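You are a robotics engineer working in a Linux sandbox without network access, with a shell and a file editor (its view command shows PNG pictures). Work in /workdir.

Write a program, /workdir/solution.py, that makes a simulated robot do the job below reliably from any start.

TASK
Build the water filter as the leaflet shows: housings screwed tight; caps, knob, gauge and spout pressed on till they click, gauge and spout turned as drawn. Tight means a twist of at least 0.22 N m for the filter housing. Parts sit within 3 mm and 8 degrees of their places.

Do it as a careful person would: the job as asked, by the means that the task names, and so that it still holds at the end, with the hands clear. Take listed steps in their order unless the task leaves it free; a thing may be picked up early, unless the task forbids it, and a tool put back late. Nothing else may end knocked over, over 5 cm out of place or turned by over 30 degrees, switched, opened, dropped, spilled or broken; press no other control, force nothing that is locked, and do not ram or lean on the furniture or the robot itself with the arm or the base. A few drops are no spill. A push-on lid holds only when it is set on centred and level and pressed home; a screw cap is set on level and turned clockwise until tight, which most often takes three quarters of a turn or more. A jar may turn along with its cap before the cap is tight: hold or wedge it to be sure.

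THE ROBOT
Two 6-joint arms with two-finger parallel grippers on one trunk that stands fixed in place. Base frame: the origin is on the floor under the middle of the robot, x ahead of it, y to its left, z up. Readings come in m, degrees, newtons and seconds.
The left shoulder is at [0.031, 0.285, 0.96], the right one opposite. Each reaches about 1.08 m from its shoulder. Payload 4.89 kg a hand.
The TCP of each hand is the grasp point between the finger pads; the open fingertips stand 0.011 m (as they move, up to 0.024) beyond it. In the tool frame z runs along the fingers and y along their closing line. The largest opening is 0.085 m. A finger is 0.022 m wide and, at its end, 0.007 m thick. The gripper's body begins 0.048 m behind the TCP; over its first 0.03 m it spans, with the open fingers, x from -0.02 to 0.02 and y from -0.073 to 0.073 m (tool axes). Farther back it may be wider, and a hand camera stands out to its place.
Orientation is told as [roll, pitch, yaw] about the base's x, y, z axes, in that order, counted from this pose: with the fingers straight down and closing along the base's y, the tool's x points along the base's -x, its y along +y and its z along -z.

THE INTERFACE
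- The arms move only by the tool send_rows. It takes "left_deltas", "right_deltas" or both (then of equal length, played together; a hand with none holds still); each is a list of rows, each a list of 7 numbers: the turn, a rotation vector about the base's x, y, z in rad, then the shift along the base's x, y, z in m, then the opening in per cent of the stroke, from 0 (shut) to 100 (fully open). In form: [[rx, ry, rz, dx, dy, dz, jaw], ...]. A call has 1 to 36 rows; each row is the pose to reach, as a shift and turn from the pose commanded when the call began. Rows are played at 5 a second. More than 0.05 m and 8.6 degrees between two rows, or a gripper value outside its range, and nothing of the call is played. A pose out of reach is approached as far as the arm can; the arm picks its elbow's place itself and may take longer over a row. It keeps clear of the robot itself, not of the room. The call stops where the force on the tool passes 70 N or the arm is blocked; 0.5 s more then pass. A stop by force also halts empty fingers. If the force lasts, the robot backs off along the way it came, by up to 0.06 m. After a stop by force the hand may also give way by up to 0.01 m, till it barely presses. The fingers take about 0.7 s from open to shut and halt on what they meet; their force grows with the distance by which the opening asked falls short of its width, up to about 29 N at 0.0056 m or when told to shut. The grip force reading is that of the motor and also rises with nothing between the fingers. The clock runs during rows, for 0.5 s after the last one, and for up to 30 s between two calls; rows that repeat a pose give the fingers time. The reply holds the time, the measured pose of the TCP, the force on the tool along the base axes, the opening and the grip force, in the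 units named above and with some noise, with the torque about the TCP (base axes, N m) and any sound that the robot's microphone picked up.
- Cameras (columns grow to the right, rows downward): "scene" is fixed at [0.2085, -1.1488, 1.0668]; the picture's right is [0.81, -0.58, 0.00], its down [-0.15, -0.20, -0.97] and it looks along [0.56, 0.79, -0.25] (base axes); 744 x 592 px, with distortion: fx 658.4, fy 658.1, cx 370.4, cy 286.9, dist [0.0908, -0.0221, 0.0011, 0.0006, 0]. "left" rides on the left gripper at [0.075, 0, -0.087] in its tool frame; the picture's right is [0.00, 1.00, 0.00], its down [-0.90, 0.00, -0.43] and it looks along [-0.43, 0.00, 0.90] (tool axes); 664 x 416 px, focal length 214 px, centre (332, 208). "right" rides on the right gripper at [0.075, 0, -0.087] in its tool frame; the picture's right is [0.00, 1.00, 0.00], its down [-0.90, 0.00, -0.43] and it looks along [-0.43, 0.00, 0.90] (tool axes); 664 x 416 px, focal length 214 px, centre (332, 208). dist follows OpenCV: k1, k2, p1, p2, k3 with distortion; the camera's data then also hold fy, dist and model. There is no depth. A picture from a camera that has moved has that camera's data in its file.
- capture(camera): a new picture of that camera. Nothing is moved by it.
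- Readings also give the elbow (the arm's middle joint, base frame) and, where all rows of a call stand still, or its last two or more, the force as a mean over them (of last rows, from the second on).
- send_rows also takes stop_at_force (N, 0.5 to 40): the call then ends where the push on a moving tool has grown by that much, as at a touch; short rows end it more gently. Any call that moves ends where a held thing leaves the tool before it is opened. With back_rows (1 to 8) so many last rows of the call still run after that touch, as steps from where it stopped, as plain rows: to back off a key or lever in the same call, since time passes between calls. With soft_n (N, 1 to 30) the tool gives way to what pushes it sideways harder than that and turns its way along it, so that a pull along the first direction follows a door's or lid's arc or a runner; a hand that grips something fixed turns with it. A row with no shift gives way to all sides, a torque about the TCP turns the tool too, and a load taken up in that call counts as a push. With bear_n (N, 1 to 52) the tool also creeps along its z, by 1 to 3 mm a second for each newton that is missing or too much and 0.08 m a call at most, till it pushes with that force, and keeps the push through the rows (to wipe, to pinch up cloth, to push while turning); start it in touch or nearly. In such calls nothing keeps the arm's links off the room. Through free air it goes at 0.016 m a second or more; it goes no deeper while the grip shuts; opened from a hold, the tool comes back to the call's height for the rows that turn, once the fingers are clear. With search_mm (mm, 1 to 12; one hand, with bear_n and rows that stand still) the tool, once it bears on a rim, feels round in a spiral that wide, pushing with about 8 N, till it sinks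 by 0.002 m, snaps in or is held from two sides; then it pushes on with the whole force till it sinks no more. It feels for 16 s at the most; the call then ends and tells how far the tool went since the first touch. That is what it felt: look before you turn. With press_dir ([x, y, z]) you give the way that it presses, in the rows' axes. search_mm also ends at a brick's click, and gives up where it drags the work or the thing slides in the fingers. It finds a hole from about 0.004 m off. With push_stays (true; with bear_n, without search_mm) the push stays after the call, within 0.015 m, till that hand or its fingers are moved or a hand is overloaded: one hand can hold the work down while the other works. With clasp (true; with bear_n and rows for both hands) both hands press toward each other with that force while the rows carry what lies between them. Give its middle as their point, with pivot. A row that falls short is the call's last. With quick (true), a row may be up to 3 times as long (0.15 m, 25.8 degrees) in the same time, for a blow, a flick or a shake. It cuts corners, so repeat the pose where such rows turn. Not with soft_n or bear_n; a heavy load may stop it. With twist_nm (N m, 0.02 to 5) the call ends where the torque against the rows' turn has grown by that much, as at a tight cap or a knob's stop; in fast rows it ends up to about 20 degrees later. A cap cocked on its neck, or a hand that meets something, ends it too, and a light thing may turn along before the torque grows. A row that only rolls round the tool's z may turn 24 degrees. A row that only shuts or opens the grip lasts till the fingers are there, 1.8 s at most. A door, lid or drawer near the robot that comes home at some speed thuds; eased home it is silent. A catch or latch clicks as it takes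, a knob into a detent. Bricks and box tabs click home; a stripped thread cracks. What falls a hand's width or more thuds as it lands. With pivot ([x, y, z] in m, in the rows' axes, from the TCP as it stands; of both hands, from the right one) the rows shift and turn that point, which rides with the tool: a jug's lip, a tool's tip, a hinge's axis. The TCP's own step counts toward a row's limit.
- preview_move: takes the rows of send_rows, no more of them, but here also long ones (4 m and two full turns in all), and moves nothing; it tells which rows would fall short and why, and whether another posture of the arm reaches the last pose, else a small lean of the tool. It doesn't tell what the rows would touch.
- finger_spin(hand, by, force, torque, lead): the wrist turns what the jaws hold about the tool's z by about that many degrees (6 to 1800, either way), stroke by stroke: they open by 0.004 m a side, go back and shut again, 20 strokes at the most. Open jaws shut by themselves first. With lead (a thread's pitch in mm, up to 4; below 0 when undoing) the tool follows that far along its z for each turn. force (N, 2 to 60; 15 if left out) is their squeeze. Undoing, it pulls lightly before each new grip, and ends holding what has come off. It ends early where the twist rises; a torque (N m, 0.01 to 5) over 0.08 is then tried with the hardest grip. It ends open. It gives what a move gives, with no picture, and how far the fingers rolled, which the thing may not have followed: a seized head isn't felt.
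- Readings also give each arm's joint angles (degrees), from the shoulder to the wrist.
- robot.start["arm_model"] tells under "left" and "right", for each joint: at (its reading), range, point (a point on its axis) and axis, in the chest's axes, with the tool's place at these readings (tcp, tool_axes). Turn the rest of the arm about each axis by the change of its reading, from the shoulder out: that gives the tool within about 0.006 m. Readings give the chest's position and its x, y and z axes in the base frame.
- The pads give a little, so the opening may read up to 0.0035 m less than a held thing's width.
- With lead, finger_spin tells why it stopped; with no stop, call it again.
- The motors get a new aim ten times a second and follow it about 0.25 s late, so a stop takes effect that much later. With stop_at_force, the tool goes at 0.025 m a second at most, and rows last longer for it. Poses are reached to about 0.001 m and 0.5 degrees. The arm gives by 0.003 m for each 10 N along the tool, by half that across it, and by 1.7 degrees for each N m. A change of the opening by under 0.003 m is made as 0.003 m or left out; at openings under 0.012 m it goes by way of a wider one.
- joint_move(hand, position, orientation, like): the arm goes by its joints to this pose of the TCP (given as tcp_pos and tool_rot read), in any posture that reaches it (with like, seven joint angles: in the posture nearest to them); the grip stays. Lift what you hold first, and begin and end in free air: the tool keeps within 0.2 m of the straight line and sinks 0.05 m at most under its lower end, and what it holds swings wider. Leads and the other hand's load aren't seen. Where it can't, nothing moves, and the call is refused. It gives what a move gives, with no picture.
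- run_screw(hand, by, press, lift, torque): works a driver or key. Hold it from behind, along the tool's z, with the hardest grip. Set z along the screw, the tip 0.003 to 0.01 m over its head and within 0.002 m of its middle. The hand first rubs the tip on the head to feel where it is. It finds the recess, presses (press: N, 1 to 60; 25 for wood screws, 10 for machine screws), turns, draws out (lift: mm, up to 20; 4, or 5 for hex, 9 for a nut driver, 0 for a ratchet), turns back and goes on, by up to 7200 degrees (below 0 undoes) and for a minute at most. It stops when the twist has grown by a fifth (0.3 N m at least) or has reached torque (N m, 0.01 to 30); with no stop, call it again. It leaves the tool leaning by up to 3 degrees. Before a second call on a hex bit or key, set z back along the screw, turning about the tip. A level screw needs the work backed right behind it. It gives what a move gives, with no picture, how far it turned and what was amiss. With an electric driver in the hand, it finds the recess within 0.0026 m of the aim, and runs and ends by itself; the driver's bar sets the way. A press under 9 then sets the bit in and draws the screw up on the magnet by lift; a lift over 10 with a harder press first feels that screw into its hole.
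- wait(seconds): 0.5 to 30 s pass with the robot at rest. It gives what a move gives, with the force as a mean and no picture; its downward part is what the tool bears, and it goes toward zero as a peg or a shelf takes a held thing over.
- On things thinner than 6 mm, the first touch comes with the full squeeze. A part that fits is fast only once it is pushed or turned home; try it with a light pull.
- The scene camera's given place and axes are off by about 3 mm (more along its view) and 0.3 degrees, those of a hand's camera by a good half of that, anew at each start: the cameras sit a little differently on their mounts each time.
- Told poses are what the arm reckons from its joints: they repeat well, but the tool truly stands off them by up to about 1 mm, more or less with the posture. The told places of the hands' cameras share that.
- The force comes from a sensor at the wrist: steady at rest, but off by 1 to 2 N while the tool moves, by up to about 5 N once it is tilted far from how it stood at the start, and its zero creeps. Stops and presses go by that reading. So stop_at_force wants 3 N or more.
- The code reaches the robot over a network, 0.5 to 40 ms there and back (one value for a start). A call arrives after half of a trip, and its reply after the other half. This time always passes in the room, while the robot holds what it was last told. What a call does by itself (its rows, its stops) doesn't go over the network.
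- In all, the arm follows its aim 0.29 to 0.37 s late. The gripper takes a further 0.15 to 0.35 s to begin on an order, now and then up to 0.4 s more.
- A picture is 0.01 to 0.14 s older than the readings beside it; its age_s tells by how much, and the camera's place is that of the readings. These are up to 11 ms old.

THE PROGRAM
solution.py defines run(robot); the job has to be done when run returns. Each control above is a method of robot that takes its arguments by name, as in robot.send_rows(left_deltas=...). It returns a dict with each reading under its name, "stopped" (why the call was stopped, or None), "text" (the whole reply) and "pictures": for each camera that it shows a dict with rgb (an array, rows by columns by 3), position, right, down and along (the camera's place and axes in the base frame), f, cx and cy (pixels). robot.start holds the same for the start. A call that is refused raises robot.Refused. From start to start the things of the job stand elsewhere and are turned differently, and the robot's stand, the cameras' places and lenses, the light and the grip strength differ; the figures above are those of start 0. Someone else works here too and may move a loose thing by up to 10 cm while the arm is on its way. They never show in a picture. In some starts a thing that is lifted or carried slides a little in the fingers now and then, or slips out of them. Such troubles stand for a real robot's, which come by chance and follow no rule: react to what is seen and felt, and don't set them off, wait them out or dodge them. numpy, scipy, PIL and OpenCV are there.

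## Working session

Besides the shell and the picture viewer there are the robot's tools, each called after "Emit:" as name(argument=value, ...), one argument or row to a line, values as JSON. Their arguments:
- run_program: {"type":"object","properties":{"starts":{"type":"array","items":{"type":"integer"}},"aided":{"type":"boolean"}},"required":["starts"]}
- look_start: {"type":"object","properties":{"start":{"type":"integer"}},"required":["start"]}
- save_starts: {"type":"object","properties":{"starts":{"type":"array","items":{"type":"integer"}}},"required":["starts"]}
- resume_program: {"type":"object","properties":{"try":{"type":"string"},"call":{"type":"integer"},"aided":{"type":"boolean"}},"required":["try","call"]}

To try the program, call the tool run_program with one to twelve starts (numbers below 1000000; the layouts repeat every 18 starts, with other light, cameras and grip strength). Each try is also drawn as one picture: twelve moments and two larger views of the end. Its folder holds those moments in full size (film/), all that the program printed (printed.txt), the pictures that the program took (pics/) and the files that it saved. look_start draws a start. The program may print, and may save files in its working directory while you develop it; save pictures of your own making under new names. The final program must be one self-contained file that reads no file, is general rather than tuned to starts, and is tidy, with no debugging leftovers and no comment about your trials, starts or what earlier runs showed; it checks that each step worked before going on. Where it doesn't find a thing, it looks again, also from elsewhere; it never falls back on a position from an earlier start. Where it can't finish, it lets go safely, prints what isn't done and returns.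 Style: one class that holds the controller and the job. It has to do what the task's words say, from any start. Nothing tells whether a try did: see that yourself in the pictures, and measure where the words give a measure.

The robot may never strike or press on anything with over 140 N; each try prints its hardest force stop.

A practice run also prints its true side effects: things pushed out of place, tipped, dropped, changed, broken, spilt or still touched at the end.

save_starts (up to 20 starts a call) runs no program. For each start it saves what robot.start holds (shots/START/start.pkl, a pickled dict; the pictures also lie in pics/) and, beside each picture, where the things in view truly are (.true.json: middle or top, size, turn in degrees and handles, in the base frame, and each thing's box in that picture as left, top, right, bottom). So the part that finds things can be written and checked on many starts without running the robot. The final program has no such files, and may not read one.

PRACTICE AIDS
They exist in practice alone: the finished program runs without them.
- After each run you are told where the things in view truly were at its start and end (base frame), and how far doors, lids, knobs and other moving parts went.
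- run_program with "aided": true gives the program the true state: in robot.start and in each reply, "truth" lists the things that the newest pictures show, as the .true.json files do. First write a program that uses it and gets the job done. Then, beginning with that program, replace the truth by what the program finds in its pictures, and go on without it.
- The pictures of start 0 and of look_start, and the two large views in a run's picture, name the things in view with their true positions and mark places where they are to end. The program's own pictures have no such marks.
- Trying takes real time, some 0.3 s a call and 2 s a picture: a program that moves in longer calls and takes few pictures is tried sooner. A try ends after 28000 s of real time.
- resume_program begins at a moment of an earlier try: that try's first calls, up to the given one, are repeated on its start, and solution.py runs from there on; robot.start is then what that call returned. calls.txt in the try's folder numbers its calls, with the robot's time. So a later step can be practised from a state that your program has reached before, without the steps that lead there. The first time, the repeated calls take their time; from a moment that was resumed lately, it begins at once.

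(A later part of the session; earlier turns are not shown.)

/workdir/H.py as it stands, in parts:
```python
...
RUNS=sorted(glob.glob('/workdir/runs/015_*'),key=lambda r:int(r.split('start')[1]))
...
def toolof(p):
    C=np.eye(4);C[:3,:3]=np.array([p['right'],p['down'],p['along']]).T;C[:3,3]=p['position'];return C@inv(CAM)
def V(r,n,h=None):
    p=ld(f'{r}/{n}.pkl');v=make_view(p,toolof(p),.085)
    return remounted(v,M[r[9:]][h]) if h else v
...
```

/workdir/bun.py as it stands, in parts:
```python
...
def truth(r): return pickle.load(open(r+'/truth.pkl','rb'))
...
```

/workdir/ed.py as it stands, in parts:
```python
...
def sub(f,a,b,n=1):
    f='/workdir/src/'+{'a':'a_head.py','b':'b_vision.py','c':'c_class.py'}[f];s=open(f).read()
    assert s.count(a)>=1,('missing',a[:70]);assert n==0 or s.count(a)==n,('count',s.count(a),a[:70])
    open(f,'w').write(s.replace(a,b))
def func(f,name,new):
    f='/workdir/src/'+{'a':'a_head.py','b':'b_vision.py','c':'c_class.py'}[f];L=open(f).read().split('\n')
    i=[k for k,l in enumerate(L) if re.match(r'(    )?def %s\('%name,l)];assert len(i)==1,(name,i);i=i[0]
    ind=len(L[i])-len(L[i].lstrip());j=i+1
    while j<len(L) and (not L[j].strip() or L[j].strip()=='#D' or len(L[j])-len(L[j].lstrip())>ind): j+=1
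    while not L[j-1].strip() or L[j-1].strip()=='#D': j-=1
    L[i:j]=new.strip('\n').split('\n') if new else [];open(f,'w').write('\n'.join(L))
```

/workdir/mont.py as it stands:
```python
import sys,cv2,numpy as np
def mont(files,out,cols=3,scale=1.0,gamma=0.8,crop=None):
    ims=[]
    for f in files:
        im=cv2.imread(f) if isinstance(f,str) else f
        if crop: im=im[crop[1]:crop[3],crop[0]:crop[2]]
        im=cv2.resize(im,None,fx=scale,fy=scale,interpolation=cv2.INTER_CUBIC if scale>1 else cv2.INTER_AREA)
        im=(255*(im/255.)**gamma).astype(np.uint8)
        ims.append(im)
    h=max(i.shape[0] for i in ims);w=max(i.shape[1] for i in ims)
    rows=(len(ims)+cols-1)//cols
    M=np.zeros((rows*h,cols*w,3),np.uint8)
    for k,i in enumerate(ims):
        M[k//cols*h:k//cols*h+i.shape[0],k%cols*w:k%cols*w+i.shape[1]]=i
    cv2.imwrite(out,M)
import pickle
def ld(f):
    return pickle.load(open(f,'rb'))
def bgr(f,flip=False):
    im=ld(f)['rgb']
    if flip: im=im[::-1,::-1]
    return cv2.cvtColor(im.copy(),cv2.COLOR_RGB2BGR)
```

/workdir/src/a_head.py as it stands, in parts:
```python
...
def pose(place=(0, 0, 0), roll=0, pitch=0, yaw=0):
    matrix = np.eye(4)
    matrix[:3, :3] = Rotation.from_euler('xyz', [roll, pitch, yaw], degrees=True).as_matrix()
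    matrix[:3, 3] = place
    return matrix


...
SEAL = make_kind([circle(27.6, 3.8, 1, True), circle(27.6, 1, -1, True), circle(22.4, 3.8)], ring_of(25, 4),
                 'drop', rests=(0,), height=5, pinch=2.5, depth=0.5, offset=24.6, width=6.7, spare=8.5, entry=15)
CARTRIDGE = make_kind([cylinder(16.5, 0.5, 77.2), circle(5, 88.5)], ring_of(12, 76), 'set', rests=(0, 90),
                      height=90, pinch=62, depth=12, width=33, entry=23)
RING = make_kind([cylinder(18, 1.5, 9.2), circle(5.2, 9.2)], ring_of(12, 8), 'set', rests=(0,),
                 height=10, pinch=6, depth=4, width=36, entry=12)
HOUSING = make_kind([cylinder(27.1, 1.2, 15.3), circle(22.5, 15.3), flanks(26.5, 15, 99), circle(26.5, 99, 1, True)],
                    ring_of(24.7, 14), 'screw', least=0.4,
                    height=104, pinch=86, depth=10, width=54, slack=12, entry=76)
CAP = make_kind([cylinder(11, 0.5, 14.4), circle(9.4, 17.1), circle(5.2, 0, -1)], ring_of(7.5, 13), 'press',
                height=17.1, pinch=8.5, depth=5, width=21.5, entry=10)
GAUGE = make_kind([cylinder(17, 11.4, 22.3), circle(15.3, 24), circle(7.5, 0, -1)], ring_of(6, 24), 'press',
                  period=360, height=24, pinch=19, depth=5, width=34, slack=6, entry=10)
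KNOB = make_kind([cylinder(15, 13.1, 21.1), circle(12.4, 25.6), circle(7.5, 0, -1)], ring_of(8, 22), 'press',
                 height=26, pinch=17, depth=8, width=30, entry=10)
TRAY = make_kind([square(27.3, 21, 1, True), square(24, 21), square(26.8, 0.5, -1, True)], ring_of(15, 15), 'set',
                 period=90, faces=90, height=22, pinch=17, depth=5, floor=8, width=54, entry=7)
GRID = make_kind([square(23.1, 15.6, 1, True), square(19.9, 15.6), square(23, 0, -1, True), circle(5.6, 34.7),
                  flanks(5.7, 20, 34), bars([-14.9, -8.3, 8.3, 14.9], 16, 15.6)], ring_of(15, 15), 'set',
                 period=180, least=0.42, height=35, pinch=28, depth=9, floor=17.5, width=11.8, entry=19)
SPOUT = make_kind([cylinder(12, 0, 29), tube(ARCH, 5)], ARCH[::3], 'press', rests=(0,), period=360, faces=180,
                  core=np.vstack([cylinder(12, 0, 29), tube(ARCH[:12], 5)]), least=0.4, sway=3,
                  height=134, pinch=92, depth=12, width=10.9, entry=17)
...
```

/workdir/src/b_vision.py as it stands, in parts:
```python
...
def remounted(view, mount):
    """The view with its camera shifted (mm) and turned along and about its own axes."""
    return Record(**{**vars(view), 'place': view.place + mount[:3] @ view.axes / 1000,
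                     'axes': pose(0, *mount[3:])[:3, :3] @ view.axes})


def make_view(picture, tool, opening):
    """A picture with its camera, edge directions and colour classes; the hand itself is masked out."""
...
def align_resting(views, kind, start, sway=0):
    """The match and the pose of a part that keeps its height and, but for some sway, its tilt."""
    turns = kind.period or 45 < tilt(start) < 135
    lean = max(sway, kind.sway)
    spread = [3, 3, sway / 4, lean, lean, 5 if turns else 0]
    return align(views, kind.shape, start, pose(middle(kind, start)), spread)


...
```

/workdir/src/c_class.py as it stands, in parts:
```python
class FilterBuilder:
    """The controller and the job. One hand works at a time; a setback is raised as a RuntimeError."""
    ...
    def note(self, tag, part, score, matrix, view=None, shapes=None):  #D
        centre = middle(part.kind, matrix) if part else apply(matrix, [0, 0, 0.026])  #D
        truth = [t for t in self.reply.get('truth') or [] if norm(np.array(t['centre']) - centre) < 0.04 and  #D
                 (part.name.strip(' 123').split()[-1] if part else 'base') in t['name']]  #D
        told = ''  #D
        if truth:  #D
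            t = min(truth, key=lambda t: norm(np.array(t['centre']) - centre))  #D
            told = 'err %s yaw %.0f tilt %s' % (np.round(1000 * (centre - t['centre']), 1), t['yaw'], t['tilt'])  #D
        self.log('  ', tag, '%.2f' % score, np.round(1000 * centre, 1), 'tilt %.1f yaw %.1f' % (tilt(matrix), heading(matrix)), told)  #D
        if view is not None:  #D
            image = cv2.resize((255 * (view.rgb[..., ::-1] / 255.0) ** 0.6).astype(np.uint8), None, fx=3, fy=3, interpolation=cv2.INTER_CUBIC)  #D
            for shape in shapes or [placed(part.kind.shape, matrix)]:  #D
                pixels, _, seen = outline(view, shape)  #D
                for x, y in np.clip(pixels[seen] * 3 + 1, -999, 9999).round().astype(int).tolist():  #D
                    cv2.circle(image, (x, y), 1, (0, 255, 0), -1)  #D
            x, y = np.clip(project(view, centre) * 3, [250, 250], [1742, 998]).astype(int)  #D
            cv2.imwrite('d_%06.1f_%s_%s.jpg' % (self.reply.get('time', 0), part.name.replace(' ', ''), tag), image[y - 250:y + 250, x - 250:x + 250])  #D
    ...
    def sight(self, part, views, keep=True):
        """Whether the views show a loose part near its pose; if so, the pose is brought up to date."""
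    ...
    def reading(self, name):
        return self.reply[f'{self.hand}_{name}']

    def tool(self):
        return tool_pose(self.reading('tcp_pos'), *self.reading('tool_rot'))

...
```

```bash
cd /workdir && sed -n 370,720p src/c_class.py; cat ed.py; cat H.py; cat build.py
```

```text
        """A few level places among the parts' first places, far from everything and near this part."""
        spots = np.dstack([MAP, self.ground])[::4, ::4].reshape(-1, 3)
        border = cv2.convexHull(np.float32(self.homes))
        spots = spots[[cv2.pointPolygonTest(border, (x, y), False) > 0 for x, y, _ in spots.tolist()]]
        around = self.ground_at(spots[:, None] + np.vstack([ring_of(0.015, 0), ring_of(0.035, 0, 16)]))
        spots = spots[(around == spots[:, 2:]).all(1) & (spots[:, 2] <= BOARD)]
        room = np.array([norm(self.obstacles(part)[:, :2] - spot[:2], axis=1).min() for spot in spots])
        worth = np.minimum(room, 0.11) - 0.08 * norm(spots - part.pose[:3, 3], axis=1)
        chosen = []
        for index in np.argsort(-worth):
            if room[index] > 0.035 and all(norm(spots[index] - other) > 0.07 for other in chosen):
                chosen.append(spots[index])
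        return chosen[:6]

    def lift_over(self, part, tool):
        """How far a tool that grips the part has to rise till its fingers are well over it."""
        tips = apply(tool, corners(hand_boxes(part.kind.width)[:2]))
        return apply(part.pose, part.kind.hull)[:, 2].max() + 0.02 - tips[..., 2].min()

    def within_reach(self, tool, span=0.8):
        """The pose, drawn toward the shoulder as far as is needed to reach it."""
        inward = np.array([0.06, 0.42 * SIDES[self.hand], tool[2, 3]]) - tool[:3, 3]
        tools = np.array([pose(share * inward) @ tool for share in np.arange(0, 0.4, 0.005)])
        return tools[np.argmax(reachable(self.hand, tools, span, 180))]

    # Seeing

    def look(self):
        self.reply = self.robot.capture(camera=self.hand)
        view = make_view(self.reply['pictures'][self.hand], self.tool(), self.reading('gripper_width'))
        view.hand = self.hand
        return remounted(view, self.mounts.get(self.hand, np.zeros(6)))

    def look_at(self, part, yaw):
        points = apply(part.pose, part.kind.hull)
        place = np.array([*points.mean(0)[:2], points[:, 2].max() + 0.05])
        if abs(place[1] - self.base[1, 3]) > 0.19:
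            self.use('left' if place[1] > self.base[1, 3] else 'right')
        for lift in np.arange(0, 0.2, 0.015):
            tool = self.within_reach(tool_pose(place + lift * UP, pitch=-10, yaw=yaw) @ pose([0.01, 0, 0]))
            if self.gap(hand_boxes(STROKE), tool[None])[0] > 0.02:
                break
        self.travel(tool, STROKE)
        return self.look()

    def look_round(self, yaw):
        views = []
        for hand in sorted(SIDES, key=lambda hand: hand != self.hand):
            self.use(hand)
            for x, y in SURVEY[hand]:
                self.travel(self.within_reach(tool_pose([x, y, 0.912], pitch=-10 * (yaw == 0), yaw=yaw)), STROKE)
                views.append(self.look())
        return views

    def get_bearings(self):
        """Finds the base, measures on it how the hand cameras sit, maps the table and finds the parts."""
        for yaw in (0, 50, -50):
            views = self.look_round(yaw)
            if self.find_base(views):
                break
        else:
            raise RuntimeError('the base was not found')
        for hand in sorted(SIDES, key=lambda hand: hand != self.hand):
            self.calibrate(hand)
        views = [remounted(view, self.mounts[view.hand]) for view in views]
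        self.map_table(views)
        self.find_parts(views)
        found = [part for part in self.parts if part.pose is not None]
        self.homes = [part.pose[:2, 3] for part in found] + [self.base[:2, 3]]
        self.back = max(x for x, _ in self.homes) + 0.065
        for part in found:
            if part.kind is SEAL and part.pose[2, 3] > BOARD + 0.004:
                self.ground[norm(MAP - part.pose[:2, 3], axis=2) < 0.04] = RAILS

    def find_base(self, views):
        """Takes each likely neck for each of the three in turn, and tries the base at all yaws about it."""
        cells = np.dstack([MAP, np.full(MAP.shape[:2], TABLE)]).reshape(-1, 3)
        necks = [found[:3, 3] for _, found in search(views, NECK, 'grey', 0, cells, 10)]
        if not necks:
            return False
        shape = self.base_shape()
        starts = [pose(yaw=yaw) @ pose([-u, -v, 0]) for yaw in range(0, 360, 2) for u, v in NECKS]
        start = scan(views, shape[::2], starts, np.array(necks))
        score, base = align(views, shape, start, start, [3, 3, 0, 0, 0, 2], (4, 3, 2, 1.5))
        self.note('base', None, score, base)  #D
        if score > 0.3:
            self.base = base
        return score > 0.3

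    def calibrate(self, hand):
        self.use(hand)
        place = apply(self.base, [-0.05 - 0.08 * SIDES[hand], -0.035, 0.145])
        views = []
        for yaw in np.array([-80, 0, 80]) - 25 * SIDES[hand]:
            self.travel(self.within_reach(tool_pose(place, yaw=yaw)), STROKE)
            views.append(self.look())
        shape = self.base_shape()

        def model(values):
            moved = placed(shape, nudged(self.base, values[:6], self.base))
            return [(remounted(view, values[6:]), moved) for view in views]

        values = fit(model, [3, 3, 0, 0, 0, 3, 3, 3, 4, 0.3, 0.3, 0.3], (8, 6, 5, 4, 3, 2, 1.5, 1.5))
        self.base, self.mounts[hand] = nudged(self.base, values[:6], self.base), values[6:]
        self.note('calibrate %s' % values.round(1), None, np.mean([match([v], s) for v, s in model(values * np.repeat([0, 1], 6))]), self.base)  #D

    def map_table(self, views):
        cells = np.dstack([MAP, np.full(MAP.shape[:2], BOARD)])
        wood = share(views, 'wood', np.zeros((1, 3)), cells.reshape(-1, 3)).reshape(MAP.shape[:2]) > 0.6
        wood = cv2.morphologyEx(wood.astype(np.uint8), cv2.MORPH_OPEN, np.ones((3, 3)))
        boards = np.zeros_like(wood)
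        for border in cv2.findContours(wood, cv2.RETR_EXTERNAL, cv2.CHAIN_APPROX_SIMPLE)[0]:
            if cv2.contourArea(border) * CELL ** 2 > 0.008:
                cv2.fillConvexPoly(boards, cv2.convexHull(border), 1)
        self.ground = np.where(self.on_base(cells), DECK, np.where(boards, BOARD, TABLE))

    def is_seen(self, part, views, score, found):
        return score > part.kind.least and share(views, part.colour, apply(found, part.kind.spots))[0] > 0.4

    def find_parts(self, views):
        """Keeps the loose parts that are still seen where they were, and searches for the others."""
        loose = [part for part in self.parts if not part.done]
        for part in loose:
            if part.pose is not None and not self.is_seen(part, views, *align_resting(views, part.kind, part.pose)):
                part.pose = None
        order = ['red', 'yellow', 'teal', 'blue', 'black', 'white', 'grey', 'busy']
        for part in sorted(loose, key=lambda part: (order.index(part.colour), -part.kind.width)):
            alike = [other for other in loose if other.pose is None and other.kind is part.kind
                     and other.colour == part.colour]
            if alike and alike[0] is part:
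                found = self.search_for(part, views, len(alike))
                for other, (score, place) in zip(alike, sorted(found, key=lambda entry: -entry[1][1, 3])):
                    other.pose = place
                    self.note('found ' + other.name, other, score, place)  #D

    def search_for(self, part, views, count):
        """The best few matches and poses for this kind of part, away from all that is known to be something else."""
        kind = part.kind
        flat = MAP[apply(inv(self.base), np.dstack([MAP, self.ground]))[..., 1] < 0.15]
        known = [(middle(other.kind, other.pose), other.kind.width / 2 + other.kind.offset)
                 for other in self.parts if other.pose is not None]
        known += [((self.base @ other.seat)[:3, 3], 0.008) for other in self.parts if other.socket is not None]
        for at, size in known:
            flat = flat[norm(flat - at[:2], axis=1) > size]
        cells = []
        for level in (TABLE, BOARD, DECK, *([RAILS] if kind is SEAL else [])):
            layer = np.c_[flat, np.full(len(flat), level)]
            cells.append(layer[self.on_base(layer) == (level == DECK)])
        found = []
        for lean in kind.rests:
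            for score, place in search(views, kind, part.colour, lean, np.vstack(cells), count + 5):
                if kind.least - 0.2 < score < kind.least + 0.05:
                    score, place = settle(views, kind, place)
                doubts = sum(norm(place[:3, 3] - spot) < 0.012 for spot in part.doubts)
                found.append((score - 0.15 * doubts - 0.05 * (lean > 0), place))
            chosen, taken = [], list(known)
            for score, place in sorted(found, key=lambda entry: -entry[0]):
                centre, radius = middle(kind, place), kind.width / 2 + kind.offset
                if score > kind.least - 0.1 and all(norm((centre - at)[:2]) > max(radius, size) for at, size in taken):
                    chosen.append((score, place))
                    taken.append((centre, radius))
            if len(chosen) >= count and chosen[count - 1][0] > kind.least:
                break
        self.log('   search', part.name, np.round([score for score, _ in chosen[count - 1:count + 1]], 2))  #D
        return chosen[:count]

    def inspect(self, part):
        """Looks at a loose part from close by, and finds it anew if it is not there."""
        for yaw in (0, 0, 50, -50):
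            if part.pose is None:
                self.find_parts(self.look_round(yaw))
            if part.pose is not None:
                view = self.look_at(part, yaw / 2)
                if self.sight(part, [view]):
                    return view
                part.doubts.append(part.pose[:3, 3])
                part.pose = None
        raise RuntimeError('it was not found')

    def sight(self, part, views, keep=True):
        """Whether the views show a loose part near its pose; if so, the pose is brought up to date."""
        score, found = settle(views, part.kind, part.pose)
        self.note('sight%d' % len(views), part, score, found, views[-1])  #D
        if not self.is_seen(part, views, score + 0.05, found):
            return False
        if part.kind is GAUGE and tilt(found) < 45:
            found = read_dial(views, found)
        if part.kind is CAP and abs(tilt(found) - 90) > 45 and bore_is_up(views, found) != (tilt(found) > 90):
            found = found @ pose(CAP.height * UP, pitch=180)
            self.log('   turned over: tilt', tilt(found))  #D
        if keep:
            part.pose = found
        return True

    def sight_base(self, view):
        if self.held:
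            view = hidden(view, [apply(self.tool() @ inv(self.held.grip), self.held.kind.hull)])
        score, base = align([view], self.base_shape(), self.base, self.base, [2, 2, 0, 0, 0, 0.5], (4, 3, 2, 1.5))
        self.note('base %s' % (1000 * (base - self.base)[:2, 3]).round(1), None, score, base)  #D
        if score < 0.2:
            raise RuntimeError('the base is not where it was')
        self.base = base

    def sight_held(self, view):
        """Measures how the part lies between the fingers, where it may have slid or swung."""
        part, tool = self.held, self.tool()
        kind, guess = part.kind, tool @ inv(part.grip)
        pinch = tool @ pose([0, 0, fingertip(kind.width) - kind.depth])
        spread = [1.5, 0.4, 1.5, 0.5, 2, 3 if kind.period and kind.faces == 10 else 0]
        score, found = align([view], kind.shape, guess, pinch, spread)
        slides = np.array(list(product(np.arange(-8, 8.1), [0], np.arange(-4, 20.1)))) @ tool[:3, :3].T / 1000
        swings = [nudged(guess, [0, 0, 0, 0, swing, 0], pinch) for swing in range(-30, 31, 3)]
        other, slid = align([view], kind.shape, scan([view], kind.shape, swings, slides, 3), pinch, spread)
        if other > score + 0.08:
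            self.log('   slid: %.2f against %.2f' % (other, score))  #D
            score, found = other, slid
        if kind is GAUGE and tilt(found) < 20:
            found = read_dial([view], found)
        self.note('held', part, score, found, view, [placed(kind.shape, found), placed(self.base_shape(), self.base)])  #D
        self.log('      in hand', (1000 * (inv(tool) @ (found - guess))[:3, 3]).round(1), '%.1f deg' % apart(found, guess)[1])  #D
        if score > 0.25:
            part.grip = inv(found) @ tool

    def line_up(self, part, goal, entry, on_base):
        """Carries the held part over a goal (a function that gives it) and corrects its place by sight."""
        height = entry + HOVER
        self.travel(raised(goal() @ part.grip, height))
        for _ in range(3):
            view = self.look()
            self.sight_held(view)
            if on_base:
                self.sight_base(view)
            tool = raised(goal() @ part.grip, height)
            distance, angle = apart(tool, self.tool())
            if angle > 3 and not np.isfinite(self.costs(self.hand, part, (goal() @ part.grip)[None], part.kind.to_free)[0]):
                raise RuntimeError('it has slid too far in the fingers')
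            self.move(tool, step=0.01)
            if distance < 0.002 and angle < 2:
                break
        self.idle_force = self.reading('force')[2]
        return goal()

    # Moving

    def reading(self, name):
        return self.reply[f'{self.hand}_{name}']

    def tool(self):
        return tool_pose(self.reading('tcp_pos'), *self.reading('tool_rot'))

    def play(self, tools, **options):
        """Plays tool poses as one call and tells why it was stopped, if it was."""
        now = self.tool()
        rows = [[*Rotation.from_matrix(tool[:3, :3] @ now[:3, :3].T).as_rotvec().tolist(),
                 *(tool - now)[:3, 3].tolist(), 100 * self.opening / STROKE] for tool in tools]
        self.reply = self.robot.send_rows(**{f'{self.hand}_deltas': rows}, **options)
        self.clicked |= any(sound in str(self.reply.get('heard')) for sound in ('snap', 'click'))
        stopped, part = self.reply['stopped'], self.held
        if self.reply.get('heard') or stopped: self.log('   *', self.reply.get('heard'), str(stopped)[:150])  #D
        if part and ('left the tool' in str(stopped) or self.reading('gripper_width') < 0.6 * part.kind.width):
            self.held = part.pose = None
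            raise RuntimeError('it slipped out of the fingers')
        return stopped

    def move(self, tool, step=0.045, **options):
        """Goes straight to a tool pose, easing in and out."""
        now = self.tool()
        (halfway,), angle = between(self.hand, now, tool, [0.5])
        if angle > 165:
            self.move(halfway)
            return self.move(tool)
        count = int(np.clip(1.5 * max(apart(now, tool)[0] / step, angle / 8) + 1, 1, 35))
        times = np.minimum(np.arange(1, count + 2) / count, 1)
        stopped = self.play(between(self.hand, now, tool, times ** 2 * (3 - 2 * times))[0], **options)
        distance, angle = apart(self.tool(), tool)
        if not options and (stopped or distance > 0.008 or angle > 3):
            self.log('   off by', distance, angle, self.reply['text'][:300])  #D
            raise RuntimeError('the arm was held up on its way')

    def travel(self, tool, opening=None):
        """Goes to a tool pose by the lowest clear way: up, across and down."""
        now, part = self.tool(), self.held
        opening = self.opening if opening is None else opening
        boxes = hand_boxes(part.kind.width) if part else np.vstack([hand_boxes(self.opening), hand_boxes(opening)[:6]])
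        shares = np.linspace(0, 1, int(apart(now, tool)[0] / 0.012 + apart(now, tool)[1] / 8) + 2)
        for height in min(now[2, 3], tool[2, 3]) + np.arange(0, 0.3, 0.012):
            start, end = (self.within_reach(raised(matrix, height - matrix[2, 3]), 0.812) if height > matrix[2, 3]
                          else matrix for matrix in (now, tool))
            way = between(self.hand, start, end, shares)[0]
            bodies = [(boxes, way)]
            if part:
                bodies.append((np.array([[part.kind.hull.min(0), part.kind.hull.max(0)]]), way @ inv(part.grip)))
            if all(min(self.headroom(*body).min(), self.gap(*body).min()) > 0.0115 for body in bodies):
                break
        if not reachable(self.hand, way, span=0.815, twist=165).all():
            self.log('SETB way', start.round(2), end.round(2), np.round(arm_posture(self.hand, way[::4]), 2))  #D
            raise RuntimeError('there is no clear way for the arm')
        if start[2, 3] > now[2, 3]:
            self.move(start, step=0.03)
        self.opening = opening
        self.move(end)
        if end[2, 3] > tool[2, 3]:
            self.move(tool, step=0.025)

    def bear(self, force, **options):
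        self.play([self.tool()] * 8, bear_n=force, press_dir=[0, 0, -1], **options)

    def squeeze(self, part):
        self.idle_force = self.reading('force')[2]
        self.opening = 0.0
        self.play([self.tool()] * 2)
        self.log('   width', self.reading('gripper_width'), self.reading('force'))  #D
        if abs(self.reading('gripper_width') - part.kind.width) > 0.0045:
            self.opening = part.kind.to_grip
            self.play([self.tool()] * 2)
            raise RuntimeError('the fingers did not close on it')
        self.held = part

    def release(self):
        """Takes the push off the held part, then opens the fingers."""
        if self.held:
            for _ in range(3):
                push = self.reading('force')[2] - self.idle_force
                if push > 3:
                    self.play([raised(self.tool(), (push - 1) / STIFFNESS)] * 2)
            self.opening, self.held = self.held.kind.to_free, None
            self.play([self.tool()] * 2)

    def withdraw(self, part):
        self.move(raised(self.tool(), max(self.lift_over(part, self.tool()), 0.01)), step=0.02)

    def park(self):
        self.travel(tool_pose([0.45, 0.48 * SIDES[self.hand], 1.0]), STROKE)

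    def use(self, hand):
        if hand != self.hand:
            self.park()
            self.hand = hand


def run(robot):
    FilterBuilder(robot).build()
import re
def sub(f,a,b,n=1):
    f='/workdir/src/'+{'a':'a_head.py','b':'b_vision.py','c':'c_class.py'}[f];s=open(f).read()
    assert s.count(a)>=1,('missing',a[:70]);assert n==0 or s.count(a)==n,('count',s.count(a),a[:70])
    open(f,'w').write(s.replace(a,b))
def func(f,name,new):
    f='/workdir/src/'+{'a':'a_head.py','b':'b_vision.py','c':'c_class.py'}[f];L=open(f).read().split('\n')
    i=[k for k,l in enumerate(L) if re.match(r'(    )?def %s\('%name,l)];assert len(i)==1,(name,i);i=i[0]
    ind=len(L[i])-len(L[i].lstrip());j=i+1
    while j<len(L) and (not L[j].strip() or L[j].strip()=='#D' or len(L[j])-len(L[j].lstrip())>ind): j+=1
    while not L[j-1].strip() or L[j-1].strip()=='#D': j-=1
    L[i:j]=new.strip('\n').split('\n') if new else [];open(f,'w').write('\n'.join(L))
import glob,pickle,sys,os
os.environ.setdefault('OMP_NUM_THREADS','1')
for f in sorted(glob.glob('/workdir/src/*.py')): exec(compile(open(f).read(),f,'exec'))
from mont import mont,ld
np.set_printoptions(precision=2,suppress=True,linewidth=170)
RUNS=sorted(glob.glob('/workdir/runs/015_*'),key=lambda r:int(r.split('start')[1]))
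M=ld('/workdir/mounts.pkl')
CAM=np.eye(4);CAM[:3,:3]=np.array([[0,1,0],[-.90096,0,-.43389],[-.43389,0,.90096]]).T;CAM[:3,3]=[.075,0,-.087]
def toolof(p):
    C=np.eye(4);C[:3,:3]=np.array([p['right'],p['down'],p['along']]).T;C[:3,3]=p['position'];return C@inv(CAM)
def V(r,n,h=None):
    p=ld(f'{r}/{n}.pkl');v=make_view(p,toolof(p),.085)
    return remounted(v,M[r[9:]][h]) if h else v
def tr(r,name): return [t for t in ld(r+'/truth.pkl') if name in t['name']]
def draw(v,shapes,scale=4,pad=10):
    im=cv2.resize(cv2.cvtColor((255*(v.rgb/255.)**.6).astype(np.uint8),cv2.COLOR_RGB2BGR),None,fx=scale,fy=scale,interpolation=cv2.INTER_CUBIC);A=[]
    for S in shapes:
        q,t,s=outline(v,S);A.append(q)
        for a in q[s]: cv2.circle(im,tuple(np.clip(np.round((a+.5)*scale-.5),-9999,9999).astype(int).tolist()),1,(0,255,0),-1)
    if pad is None: return im
    Q=np.vstack(A);lo=np.clip(Q.min(0)-pad,0,None).astype(int)*scale;hi=(Q.max(0)+pad).astype(int)*scale
    return im[lo[1]:hi[1],lo[0]:hi[0]]
import glob,sys
s=''.join(open(f).read() for f in sorted(glob.glob('/workdir/src/*.py')))
if 'final' in sys.argv: s=''.join(l for l in s.splitlines(True) if not l.rstrip().endswith('#D'))
compile(s,'solution.py','exec');open('/workdir/solution.py','w').write(s);print(len(s.splitlines()),'lines')
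```

```bash
cd /workdir && python3 - <<'E'
from ed import *
func('c','look','''
    def look(self):
        shot = self.robot.capture(camera=self.hand)
        self.truth = shot.get('truth')  #D
        view = make_view(shot['pictures'][self.hand], self.tool(), self.reading('gripper_width'))
        view.hand = self.hand
        return remounted(view, self.mounts.get(self.hand, np.zeros(6)))
''')
sub('c',"for t in self.reply.get('truth') or []","for t in self.truth or []")
E
python3 build.py; ls runs | tail -15; cat runs/016_start0/calls.txt | head; python3 - <<'E'
from H import *
r=RUNS[0]; print(os.listdir(r)[:60])
t=ld(r+'/truth.pkl'); print(t[0]); 
E
```

```text
1266 lines
015_start6
015_start7
015_start8
016_start0
016_start1
016_start11
016_start13
016_start15
016_start16
016_start17
016_start2
016_start3
016_start5
016_start7
016_start9
1 2.1 s send_rows
2 2.2 s capture
['spout0.pkl', 'cr1.pkl', 'hous1.pkl', 'log.txt', 'film', 'cl0.pkl', 'calls.txt', 'cr0.pkl', 'solution.py', 'knob.pkl', 'hous0.pkl', 'sr3.pkl', 'cr2.pkl', 'sr0.pkl', 'grid1.pkl', 'sl1.pkl', 'ring.pkl', 'sr4.pkl', 'kcap.pkl', 'cl2.pkl', 'wcap.pkl', 'tray.pkl', 'sl2.pkl', 'cl1.pkl', 'printed.txt', 'seal.pkl', 'grid0.pkl', 'truth.pkl', 'sr2.pkl', 'spout1.pkl', 'spout2.pkl', 'sr1.pkl', 'sl3.pkl', 'pics', 'found.pkl', 'sl0.pkl', 'cart.pkl', 'gauge.pkl', 'film.png']
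{'name': 'water filter base', 'centre': [0.689, -0.156, 0.736], 'size': [0.36, 0.14, 0.052], 'yaw': -92.0, 'tilt': 0, 'foot_top_z': [0.71, 0.762]}
```

```bash
cd /workdir && export OMP_NUM_THREADS=1 && cat dry.py | head -60; cat t8.py
```

```text
from H import *
class Fake:
    class Refused(Exception): pass
    def __init__(s):
        s.T={'left':tool_pose([.53,.18,1.02]),'right':tool_pose([.5,-.25,1.06])};s.w={'left':.085,'right':.085};s.t=0;s.n=0;s.turn=0;s.tq=0;s.start=s.rep()
    def rep(s,stopped=None,heard=None):
        d=dict(time=s.t,stopped=stopped,heard=heard,text='')
        for h,T in s.T.items():
            d.update({h+'_tcp_pos':T[:3,3].copy(),h+'_tool_rot':Rotation.from_matrix(T[:3,:3]*[-1,1,-1]).as_euler('xyz',degrees=True),h+'_force':[0,0,0],h+'_wrist_torque':[0,0,s.tq],h+'_gripper_width':s.w[h]})
        return d
    def send_rows(s,**k):
        h='left' if 'left_deltas' in k else 'right';R=np.array(k[h+'_deltas']);assert 1<=len(R)<=36;T0=s.T[h];prev=T0;st=None
        for r in R:
            T=T0.copy();T[:3,:3]=Rotation.from_rotvec(r[:3]).as_matrix()@T0[:3,:3];T[:3,3]+=r[3:6];d,a=apart(T,prev);assert d<.0499 and a<8.59,(d,a);prev=T;s.t+=.2
            assert reachable(h,T,.817,170),('unreach',h,T[:3,3])
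            if 'twist_nm' in k:
                s.turn+=5
                if s.turn>1085: st='twist';s.turn=-1;break
        if s.turn==-1 and len(R)==1: s.tq+=.1
        if R[0,6]>0 and s.tq>0: s.tq=0;s.turn=0
        s.T[h]=prev;s.t+=.5;s.n+=1;s.w[h]=R[-1,6]/100*.085 or s.part.kind.width
        return s.rep(st,'snap' if k.get('bear_n',0)>15 else None)
def dry(r,verbose=False,mod=None):
    F=Fake();B=FilterBuilder(F);L=[];B.log=lambda *a:L.append(' '.join(map(str,a)))
    B.base,B.ground,P=ld(r+'/found.pkl')
    for p,T in zip(B.parts,P): p.pose=T
    B.homes=[T[:2,3] for T in P]+[B.base[:2,3]];B.back=max(x for x,_ in B.homes)+.065
    for p in B.parts:
        if p.kind is SEAL: B.ground[norm(MAP-p.pose[:2,3],axis=2)<.04]=RAILS
    if mod: mod(B)
    B.look=lambda:None;B.sight=lambda *a,**k:True;B.sight_base=B.sight_held=lambda v:None;B.confirm=lambda p:None
    B.park();out=[];t0=time.time()
    for p in B.parts:
        F.part=p;L.clear()
        try: B.install(p)
        except RuntimeError as e: out.append('FAIL %s %s %s'%(p.name,e,L[-3:]));p.pose=B.base@p.seat;p.done=True;B.held=None;continue
        pl=[l for l in L if 'plan' in l or 'SETB' in l or 'rearr' in l];ns=sum('stroke' in l for l in L)
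        if verbose: print(p.name,*pl,ns or '',sep=' |')
        last=pl[-1].split()
        out.append('%s%s'%(last[1][0].upper(),last[5])+('*%d'%len(pl) if len(pl)>1 else '')+('/%d'%ns if ns else '')+('!%s(%s,%s)'%(last[3],last[-2],last[-1]) if float(last[3])>3.5 else ''))
    print(r[-7:],'%.0fs %d calls cpu %.0f:'%(F.t,F.n,time.time()-t0),' '.join(out),flush=True)
if __name__=='__main__':
    for r in RUNS[int(sys.argv[1])::int(sys.argv[2])]: dry(r,len(sys.argv)>3)
from H import *
class Fake: start={'time':0}
def mk(r):
    B=FilterBuilder(Fake());B.reply={'time':0,'truth':ld(r+'/truth.pkl')};L=[];B.log=lambda *a:L.append(' '.join(map(str,a)));B.L=L
    vs=[]
    for n in ['sl%d'%k for k in range(4)]+['sr%d'%k for k in range(5)]: v=V(r,n);v.hand=n[1];vs.append(v)
    t0=time.time();B.find_base(vs);t1=time.time()
    vs=[remounted(v,M[r[9:]][v.hand]) for v in vs];B.base=align(vs,B.base_shape(),B.base,B.base,[3,3,0,0,0,2])[1]
    B.map_table(vs);B.find_parts(vs);B.t=(t1-t0,time.time()-t1)
    return B,vs
if __name__=='__main__':
  ims=[]
  for r in RUNS[int(sys.argv[1])::2]:
    B,vs=mk(r);print(r[-7:],np.round(B.t),B.L[0])
    print('   ',' | '.join(l.replace('search','').strip() for l in B.L if 'search' in l))
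    for l in B.L:
        if 'found' in l and 'err' in l and abs(np.array(l.split('err [')[1].split(']')[0].split(),float)).max()>2.5: print(l)
    pickle.dump((B.base,B.ground,[p.pose for p in B.parts]),open(r+'/found.pkl','wb'))
```

```bash
cd /workdir && export OMP_NUM_THREADS=1 && mkdir -p tmpd && cat > t11.py <<'E'
from H import *
os.chdir('/workdir/tmpd')
class Fake: start={'time':0}
NM={'gauge':GAUGE,'knob':KNOB,'wcap':CAP,'seal':SEAL,'tray':TRAY,'spout0':SPOUT,'grid0':GRID,'kcap':CAP,'hous0':HOUSING,'cart':CARTRIDGE,'ring':RING}
for r in RUNS[int(sys.argv[1])::int(sys.argv[2])]:
    B=FilterBuilder(Fake());B.truth=ld(r+'/truth.pkl');L=[];B.log=lambda *a:L.append(' '.join(map(str,a)))
    B.base,B.ground,P=ld(r+'/found.pkl')
    for p,T in zip(B.parts,P): p.pose=T
    print(r[-7:])
    for n,k in NM.items():
        p0=ld(f'{r}/{n}.pkl');T=toolof(p0)
        best=None
        for h in 'rl':
            v=V(r,n,h)
            c=[p for p in B.parts if p.kind is k and (k is not CAP or p.colour=={'w':'white','k':'black'}[n[0]])]
            p=min(c,key=lambda p:norm(p.pose[:2,3]-T[:2,3]))
            s=align_resting([v],k,p.pose)[0]
            if best is None or s>best[0]: best=(s,v)
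        t0=time.time();ok=B.sight(p,[best[1]]);print('  ',n,ok,'%.1fs'%(time.time()-t0),' | '.join(x.strip() for x in L));L.clear()
E
python3 t11.py 0 4 & python3 t11.py 9 2 > o2.txt; wait; cat o2.txt
```

```text
_start1
   gauge True 0.1s sight1 0.61 [ 677.1 -385.2  731. ] tilt 0.0 yaw -6.0
   knob True 0.0s sight1 0.66 [ 676.4 -441.4  732. ] tilt 0.0 yaw -0.0
   wcap True 0.0s sight1 0.59 [ 679.8 -494.9  727.6] tilt 0.0 yaw -0.0 err [-0.2  0.1  0.5] yaw 0 tilt 0
   seal True 0.0s sight1 0.74 [ 607.2 -490.   728.5] tilt 0.0 yaw -0.0 err [-0.8  0.   0.5] yaw 0 tilt 0
   tray True 0.0s sight1 0.68 [ 751.2 -499.2  730. ] tilt 0.0 yaw -0.3 err [-0.8  0.8  0. ] yaw 0 tilt 0
   spout0 True 0.1s sight1 0.54 [ 750.3 -386.3  786. ] tilt 2.2 yaw -89.7
   grid0 True 0.0s sight1 0.54 [ 769.6 -663.1  727.5] tilt 0.0 yaw 72.0 err [-0.4 -0.1  0.5] yaw -108 tilt 0
   kcap True 0.0s sight1 0.62 [ 685.  -656.   718.6] tilt 0.0 yaw -0.0 err [-3.  -0.  -0.5] yaw 21 tilt 0
   hous0 True 0.0s sight1 0.68 [735.5 182.6 771. ] tilt 0.0 yaw -0.0 err [ 3.5 -1.4  0. ] yaw -177 tilt 0
   cart True 0.0s sight1 0.74 [655.  178.7 764. ] tilt 0.0 yaw -0.0 err [ 2.  -1.3  0. ] yaw -177 tilt 0
   ring True 0.0s sight1 0.77 [587.5 175.8 724. ] tilt 0.0 yaw -0.0 err [ 2.5 -1.2  0. ] yaw -177 tilt 0
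_start5
   gauge True 0.0s sight1 0.72 [ 679.6 -335.2  731. ] tilt 0.0 yaw -3.0
   knob True 0.0s sight1 0.69 [ 679.2 -391.6  732. ] tilt 0.0 yaw -0.0
   wcap True 0.0s sight1 0.64 [ 680.  -445.4  727.6] tilt 0.0 yaw -0.0 err [ 0.  -0.4  0.5] yaw 0 tilt 0
   seal True 0.0s sight1 0.79 [ 607.8 -440.2  728.5] tilt 0.0 yaw -0.0 err [-0.2 -0.2  0.5] yaw 0 tilt 0
   tray True 0.0s sight1 0.76 [ 751.9 -449.9  730. ] tilt 0.0 yaw -0.3 err [-0.1  0.1  0. ] yaw 0 tilt 0
   spout0 True 0.1s sight1 0.56 [ 753.3 -334.6  786. ] tilt 2.0 yaw -88.4
   grid0 True 0.0s sight1 0.52 [ 665.2 -594.2  727.5] tilt 0.0 yaw 91.3 err [ 0.2 -0.2  0.5] yaw 92 tilt 0
   kcap True 0.0s sight1 0.66 [ 694.9 -508.   727.6] tilt 0.0 yaw -0.0 err [-1.1 -1.   0.5] yaw 71 tilt 0
   hous0 True 0.0s sight1 0.65 [748.6 239.2 771. ] tilt 0.0 yaw -0.0 err [ 0.6 -0.8  0. ] yaw 180 tilt 0
   cart True 0.0s sight1 0.74 [668.6 239.2 764. ] tilt 0.0 yaw -0.0 err [ 0.6 -0.8  0. ] yaw 180 tilt 0
   ring True 0.0s sight1 0.78 [600.4 239.4 724. ] tilt 0.0 yaw -0.0 err [ 0.4 -0.6  0. ] yaw 180 tilt 0
start15
   gauge True 0.0s sight1 0.68 [ 680.7 -385.4  731. ] tilt 0.0 yaw -0.0
   knob True 0.0s sight1 0.67 [ 680.2 -441.8  732. ] tilt 0.0 yaw -0.0
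   wcap True 0.0s sight1 0.60 [ 680.9 -494.8  727.6] tilt 0.0 yaw -0.0 err [0.9 0.2 0.5] yaw 0 tilt 0
   seal True 0.0s sight1 0.75 [ 606.  -491.7  728.5] tilt 0.0 yaw -0.0 err [-2.  -1.7  0.5] yaw 0 tilt 0
   tray True 0.0s sight1 0.72 [ 752.7 -499.9  730. ] tilt 0.0 yaw -0.1 err [0.7 0.1 0. ] yaw 0 tilt 0
   spout0 True 0.1s sight1 0.51 [ 752.8 -385.3  786. ] tilt 2.5 yaw -89.7
   grid0 True 0.0s sight1 0.63 [ 679.7 -551.9  736.5] tilt 0.0 yaw 91.7 err [ 0.7 -0.9  0.5] yaw -89 tilt 0
   kcap True 0.0s sight1 0.62 [ 680.5 -659.3  718.6] tilt 0.0 yaw -0.0 err [ 1.5 -0.3  0.5] yaw 31 tilt 180 | turned over: tilt 180.0
   hous0 True 0.0s sight1 0.52 [748.7 195.5 771. ] tilt 0.0 yaw -0.0 err [ 0.7 -3.5  0. ] yaw 177 tilt 0
   cart True 0.0s sight1 0.64 [668.4 200.  764. ] tilt 0.0 yaw -0.0 err [ 0.4 -3.   0. ] yaw 177 tilt 0
   ring True 0.0s sight1 0.75 [601.  204.1 724. ] tilt 0.0 yaw -0.0 err [ 1.  -2.9  0. ] yaw 177 tilt 0
start16
   gauge True 0.0s sight1 0.74 [ 779.2 -334.9  731. ] tilt 0.0 yaw -3.0
   knob True 0.0s sight1 0.69 [ 779. -392.  732.] tilt 0.0 yaw -0.0
   wcap True 0.0s sight1 0.64 [ 779.8 -444.9  727.6] tilt 0.0 yaw -0.0 err [-0.2  0.1  0.5] yaw 0 tilt 0
   seal True 0.0s sight1 0.77 [ 707.7 -440.8  728.5] tilt 0.0 yaw -0.0 err [-0.3 -0.8  0.5] yaw 0 tilt 0
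   tray True 0.0s sight1 0.76 [ 851.5 -450.2  730. ] tilt 0.0 yaw -0.0 err [-0.5 -0.2  0. ] yaw 0 tilt 0
   spout0 True 0.1s sight1 0.57 [ 851.1 -334.3  786. ] tilt 2.5 yaw -89.4
   grid0 True 0.0s sight1 0.54 [ 749.9 -615.9  727.5] tilt 0.0 yaw 43.9 err [-0.1  0.1  0.5] yaw 44 tilt 0
   kcap True 0.0s sight1 0.63 [ 858.2 -619.4  718.6] tilt 0.0 yaw -0.0 err [-0.8 -0.4 -0.5] yaw 12 tilt 0
   hous0 True 0.0s sight1 0.46 [838.  235.6 771. ] tilt 0.0 yaw -0.0 err [-0.  -0.4  0. ] yaw 176 tilt 0
   cart True 0.0s sight1 0.62 [758.7 241.5 764. ] tilt 0.0 yaw -0.0 err [ 0.7 -0.5  0. ] yaw 176 tilt 0
   ring True 0.0s sight1 0.73 [690.5 246.9 724. ] tilt 0.0 yaw -0.0 err [ 0.5 -0.1  0. ] yaw 176 tilt 0
start18
   gauge True 0.0s sight1 0.69 [ 737.4 -324.9  731. ] tilt 0.0 yaw -0.0
   knob True 0.0s sight1 0.68 [ 741.1 -381.8  732. ] tilt 0.0 yaw -0.0
   wcap True 0.0s sight1 0.64 [ 745.5 -433.7  727.6] tilt 0.0 yaw -0.0 err [-0.5  1.3  0.5] yaw 5 tilt 0
   seal True 0.0s sight1 0.77 [ 674.2 -436.   728.5] tilt 0.0 yaw -0.0 err [0.2 0.  0.5] yaw 5 tilt 0
   tray True 0.0s sight1 0.72 [ 818.3 -432.6  730. ] tilt 0.0 yaw 5.1 err [0.3 1.4 0. ] yaw 5 tilt 0
   spout0 True 0.1s sight1 0.54 [ 808.4 -318.   786. ] tilt 2.3 yaw -84.7
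   grid0 True 0.0s sight1 0.53 [ 731.6 -635.1  727.5] tilt 0.0 yaw 33.3 err [-0.4  0.9  0.5] yaw -147 tilt 0
   kcap True 0.0s sight1 0.66 [ 647.1 -593.9  718.6] tilt 0.0 yaw -0.0 err [ 0.1  0.1 -0.5] yaw -175 tilt 0
   hous0 True 0.0s sight1 0.66 [775.2 246.3 771. ] tilt 0.0 yaw -0.0 err [ 0.2 -0.7  0. ] yaw -179 tilt 0
   cart True 0.0s sight1 0.73 [695.2 245.8 764. ] tilt 0.0 yaw -0.0 err [ 0.2 -0.2  0. ] yaw -179 tilt 0
   ring True 0.0s sight1 0.79 [628.  243.8 724. ] tilt 0.0 yaw -0.0 err [ 1.  -1.2  0. ] yaw -179 tilt 0
```

Emit:
run_program(
  starts=[0,15],
  aided=true,
)

```text
start 0: the program crashed; ended at 118 s after 62 calls; force stops 0; side effects: wf seal1 is still touched; picture: runs/017_start0/film.png
truly, at the start (base frame, m): water filter base middle [0.767, -0.091, 0.736], turned -93.0 degrees; seal ring middle [0.681, -0.522, 0.728], turned 5.0 degrees; sediment cartridge middle [0.695, 0.246, 0.764], turned -179.0 degrees; centring ring middle [0.626, 0.331, 0.724], turned -179.0 degrees; seal ring middle [0.674, -0.436, 0.728], turned 5.0 degrees; carbon cartridge middle [0.697, 0.16, 0.764], turned -179.0 degrees; centring ring middle [0.627, 0.245, 0.724], turned -179.0 degrees; seal ring middle [0.667, -0.35, 0.728], turned 5.0 degrees; mineral cartridge middle [0.694, 0.332, 0.764], turned -179.0 degrees; centring ring middle [0.629, 0.159, 0.724], turned -179.0 degrees; drip tray middle [0.818, -0.434, 0.73], turned 5.0 degrees; drip grid middle [0.732, -0.636, 0.727], turned -147.0 degrees; filter housing middle [0.774, 0.333, 0.771], turned -179.0 degrees; drain cap middle [0.746, -0.435, 0.727], turned 5.0 degrees; filter housing middle [0.775, 0.247, 0.771], turned -179.0 degrees; drain cap middle [0.647, -0.594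, 0.719], turned -175.0 degrees
truly, at the end (base frame, m): water filter base middle [0.767, -0.091, 0.736], turned -93.0 degrees; seal ring middle [0.681, -0.522, 0.728], turned 5.0 degrees; sediment cartridge middle [0.695, 0.246, 0.764], turned -179.0 degrees; centring ring middle [0.626, 0.331, 0.724], turned -179.0 degrees; seal ring middle [0.798, -0.034, 0.781], turned 3.0 degrees; carbon cartridge middle [0.697, 0.16, 0.764], turned -179.0 degrees; centring ring middle [0.627, 0.245, 0.724], turned -179.0 degrees; seal ring middle [0.802, 0.047, 0.74], turned 2.0 degrees; mineral cartridge middle [0.694, 0.332, 0.764], turned -179.0 degrees; centring ring middle [0.629, 0.159, 0.724], turned -179.0 degrees; drip tray middle [0.818, -0.434, 0.73], turned 5.0 degrees; drip grid middle [0.732, -0.636, 0.727], turned -147.0 degrees; filter housing middle [0.774, 0.333, 0.771], turned -179.0 degrees; drain cap middle [0.746, -0.435, 0.727], turned 5.0 degrees; filter housing middle [0.775, 0.247, 0.771], turned -179.0 degrees; drain cap middle [0.647, -0.594, 0.719], turned -175.0 degrees
Traceback (most recent call last):
  File "solution.py", line 1266, in run
    FilterBuilder(robot).build()
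    ~~~~~~~~~~~~~~~~~~~~~~~~~~^^
  File "solution.py", line 608, in build
    self.install(part)
    ~~~~~~~~~~~~^^^^^^
  File "solution.py", line 633, in install
    self.insert(part, plan)
    ~~~~~~~~~~~^^^^^^^^^^^^
  File "solution.py", line 678, in insert
    goal = self.line_up(part, lambda: self.entry_pose(part) @ plan.spin, kind.entry, on_base=True)
  File "solution.py", line 1154, in line_up
    self.sight_held(view)
    ~~~~~~~~~~~~~~~^^^^^^
  File "solution.py", line 1143, in sight_held
    self.note('held', part, score, found, view, [placed(kind.shape, found), placed(self.base_shape(), self.base)])  #D
                                                                                   ~~~~~~~~~~~~~~~^^
  File "solution.py", line 840, in base_shape
    if part.kind not in (CARTRIDGE, RING) or part.seat[0, 3] not in housed]
       ^^^^^^^^^^^^^^^^^^^^^^^^^^^^^^^^^^
ValueError: operands could not be broadcast together with shapes (94,13) (108,13)

start 15: the program crashed; ended at 151 s after 90 calls; force stops 0; side effects: wf seal1 is still touched; picture: runs/017_start15/film.png
truly, at the start (base frame, m): water filter base middle [0.735, -0.157, 0.736], turned -89.0 degrees; seal ring middle [0.608, -0.576, 0.728], turned 0.0 degrees; sediment cartridge middle [0.668, 0.203, 0.764], turned 177.0 degrees; centring ring middle [0.604, 0.293, 0.724], turned 177.0 degrees; seal ring middle [0.608, -0.49, 0.728], turned 0.0 degrees; carbon cartridge middle [0.663, 0.117, 0.764], turned 177.0 degrees; centring ring middle [0.6, 0.207, 0.724], turned 177.0 degrees; seal ring middle [0.608, -0.404, 0.728], turned 0.0 degrees; mineral cartridge middle [0.672, 0.289, 0.764], turned 177.0 degrees; centring ring middle [0.595, 0.121, 0.724], turned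 177.0 degrees; drip tray middle [0.752, -0.5, 0.73], turned 0.0 degrees; drip grid middle [0.679, -0.551, 0.736], turned -89.0 degrees; filter housing middle [0.752, 0.285, 0.771], turned 177.0 degrees; drain cap middle [0.68, -0.495, 0.727], turned 0.0 degrees; filter housing middle [0.748, 0.199, 0.771], turned 177.0 degrees; drain cap middle [0.679, -0.659, 0.718], turned 31.0 degrees
truly, at the end (base frame, m): water filter base middle [0.735, -0.157, 0.736], turned -89.0 degrees; seal ring middle [0.608, -0.576, 0.728], turned 0.0 degrees; sediment cartridge middle [0.668, 0.203, 0.764], turned 177.0 degrees; centring ring middle [0.604, 0.293, 0.724], turned 177.0 degrees; seal ring middle [0.762, -0.099, 0.781], turned 2.0 degrees; carbon cartridge middle [0.663, 0.117, 0.764], turned 177.0 degrees; centring ring middle [0.6, 0.207, 0.724], turned 177.0 degrees; seal ring middle [0.76, -0.016, 0.74], turned 3.0 degrees; mineral cartridge middle [0.672, 0.289, 0.764], turned 177.0 degrees; centring ring middle [0.595, 0.121, 0.724], turned 177.0 degrees; drip tray middle [0.752, -0.5, 0.73], turned 0.0 degrees; drip grid middle [0.679, -0.551, 0.736], turned -89.0 degrees; filter housing middle [0.752, 0.285, 0.771], turned 177.0 degrees; drain cap middle [0.68, -0.495, 0.727], turned 0.0 degrees; filter housing middle [0.748, 0.199, 0.771], turned 177.0 degrees; drain cap middle [0.679, -0.659, 0.718], turned 31.0 degrees
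seal 1: it slipped out of the fingers.
Traceback (most recent call last):
  File "solution.py", line 1266, in run
    FilterBuilder(robot).build()
    ~~~~~~~~~~~~~~~~~~~~~~~~~~^^
  File "solution.py", line 608, in build
    self.install(part)
    ~~~~~~~~~~~~^^^^^^
  File "solution.py", line 633, in install
    self.insert(part, plan)
    ~~~~~~~~~~~^^^^^^^^^^^^
  File "solution.py", line 678, in insert
    goal = self.line_up(part, lambda: self.entry_pose(part) @ plan.spin, kind.entry, on_base=True)
  File "solution.py", line 1154, in line_up
    self.sight_held(view)
    ~~~~~~~~~~~~~~~^^^^^^
  File "solution.py", line 1143, in sight_held
    self.note('held', part, score, found, view, [placed(kind.shape, found), placed(self.base_shape(), self.base)])  #D
                                                                                   ~~~~~~~~~~~~~~~^^
  File "solution.py", line 840, in base_shape
    if part.kind not in (CARTRIDGE, RING) or part.seat[0, 3] not in housed]
       ^^^^^^^^^^^^^^^^^^^^^^^^^^^^^^^^^^
ValueError: operands could not be broadcast together with shapes (94,13) (108,13)
```

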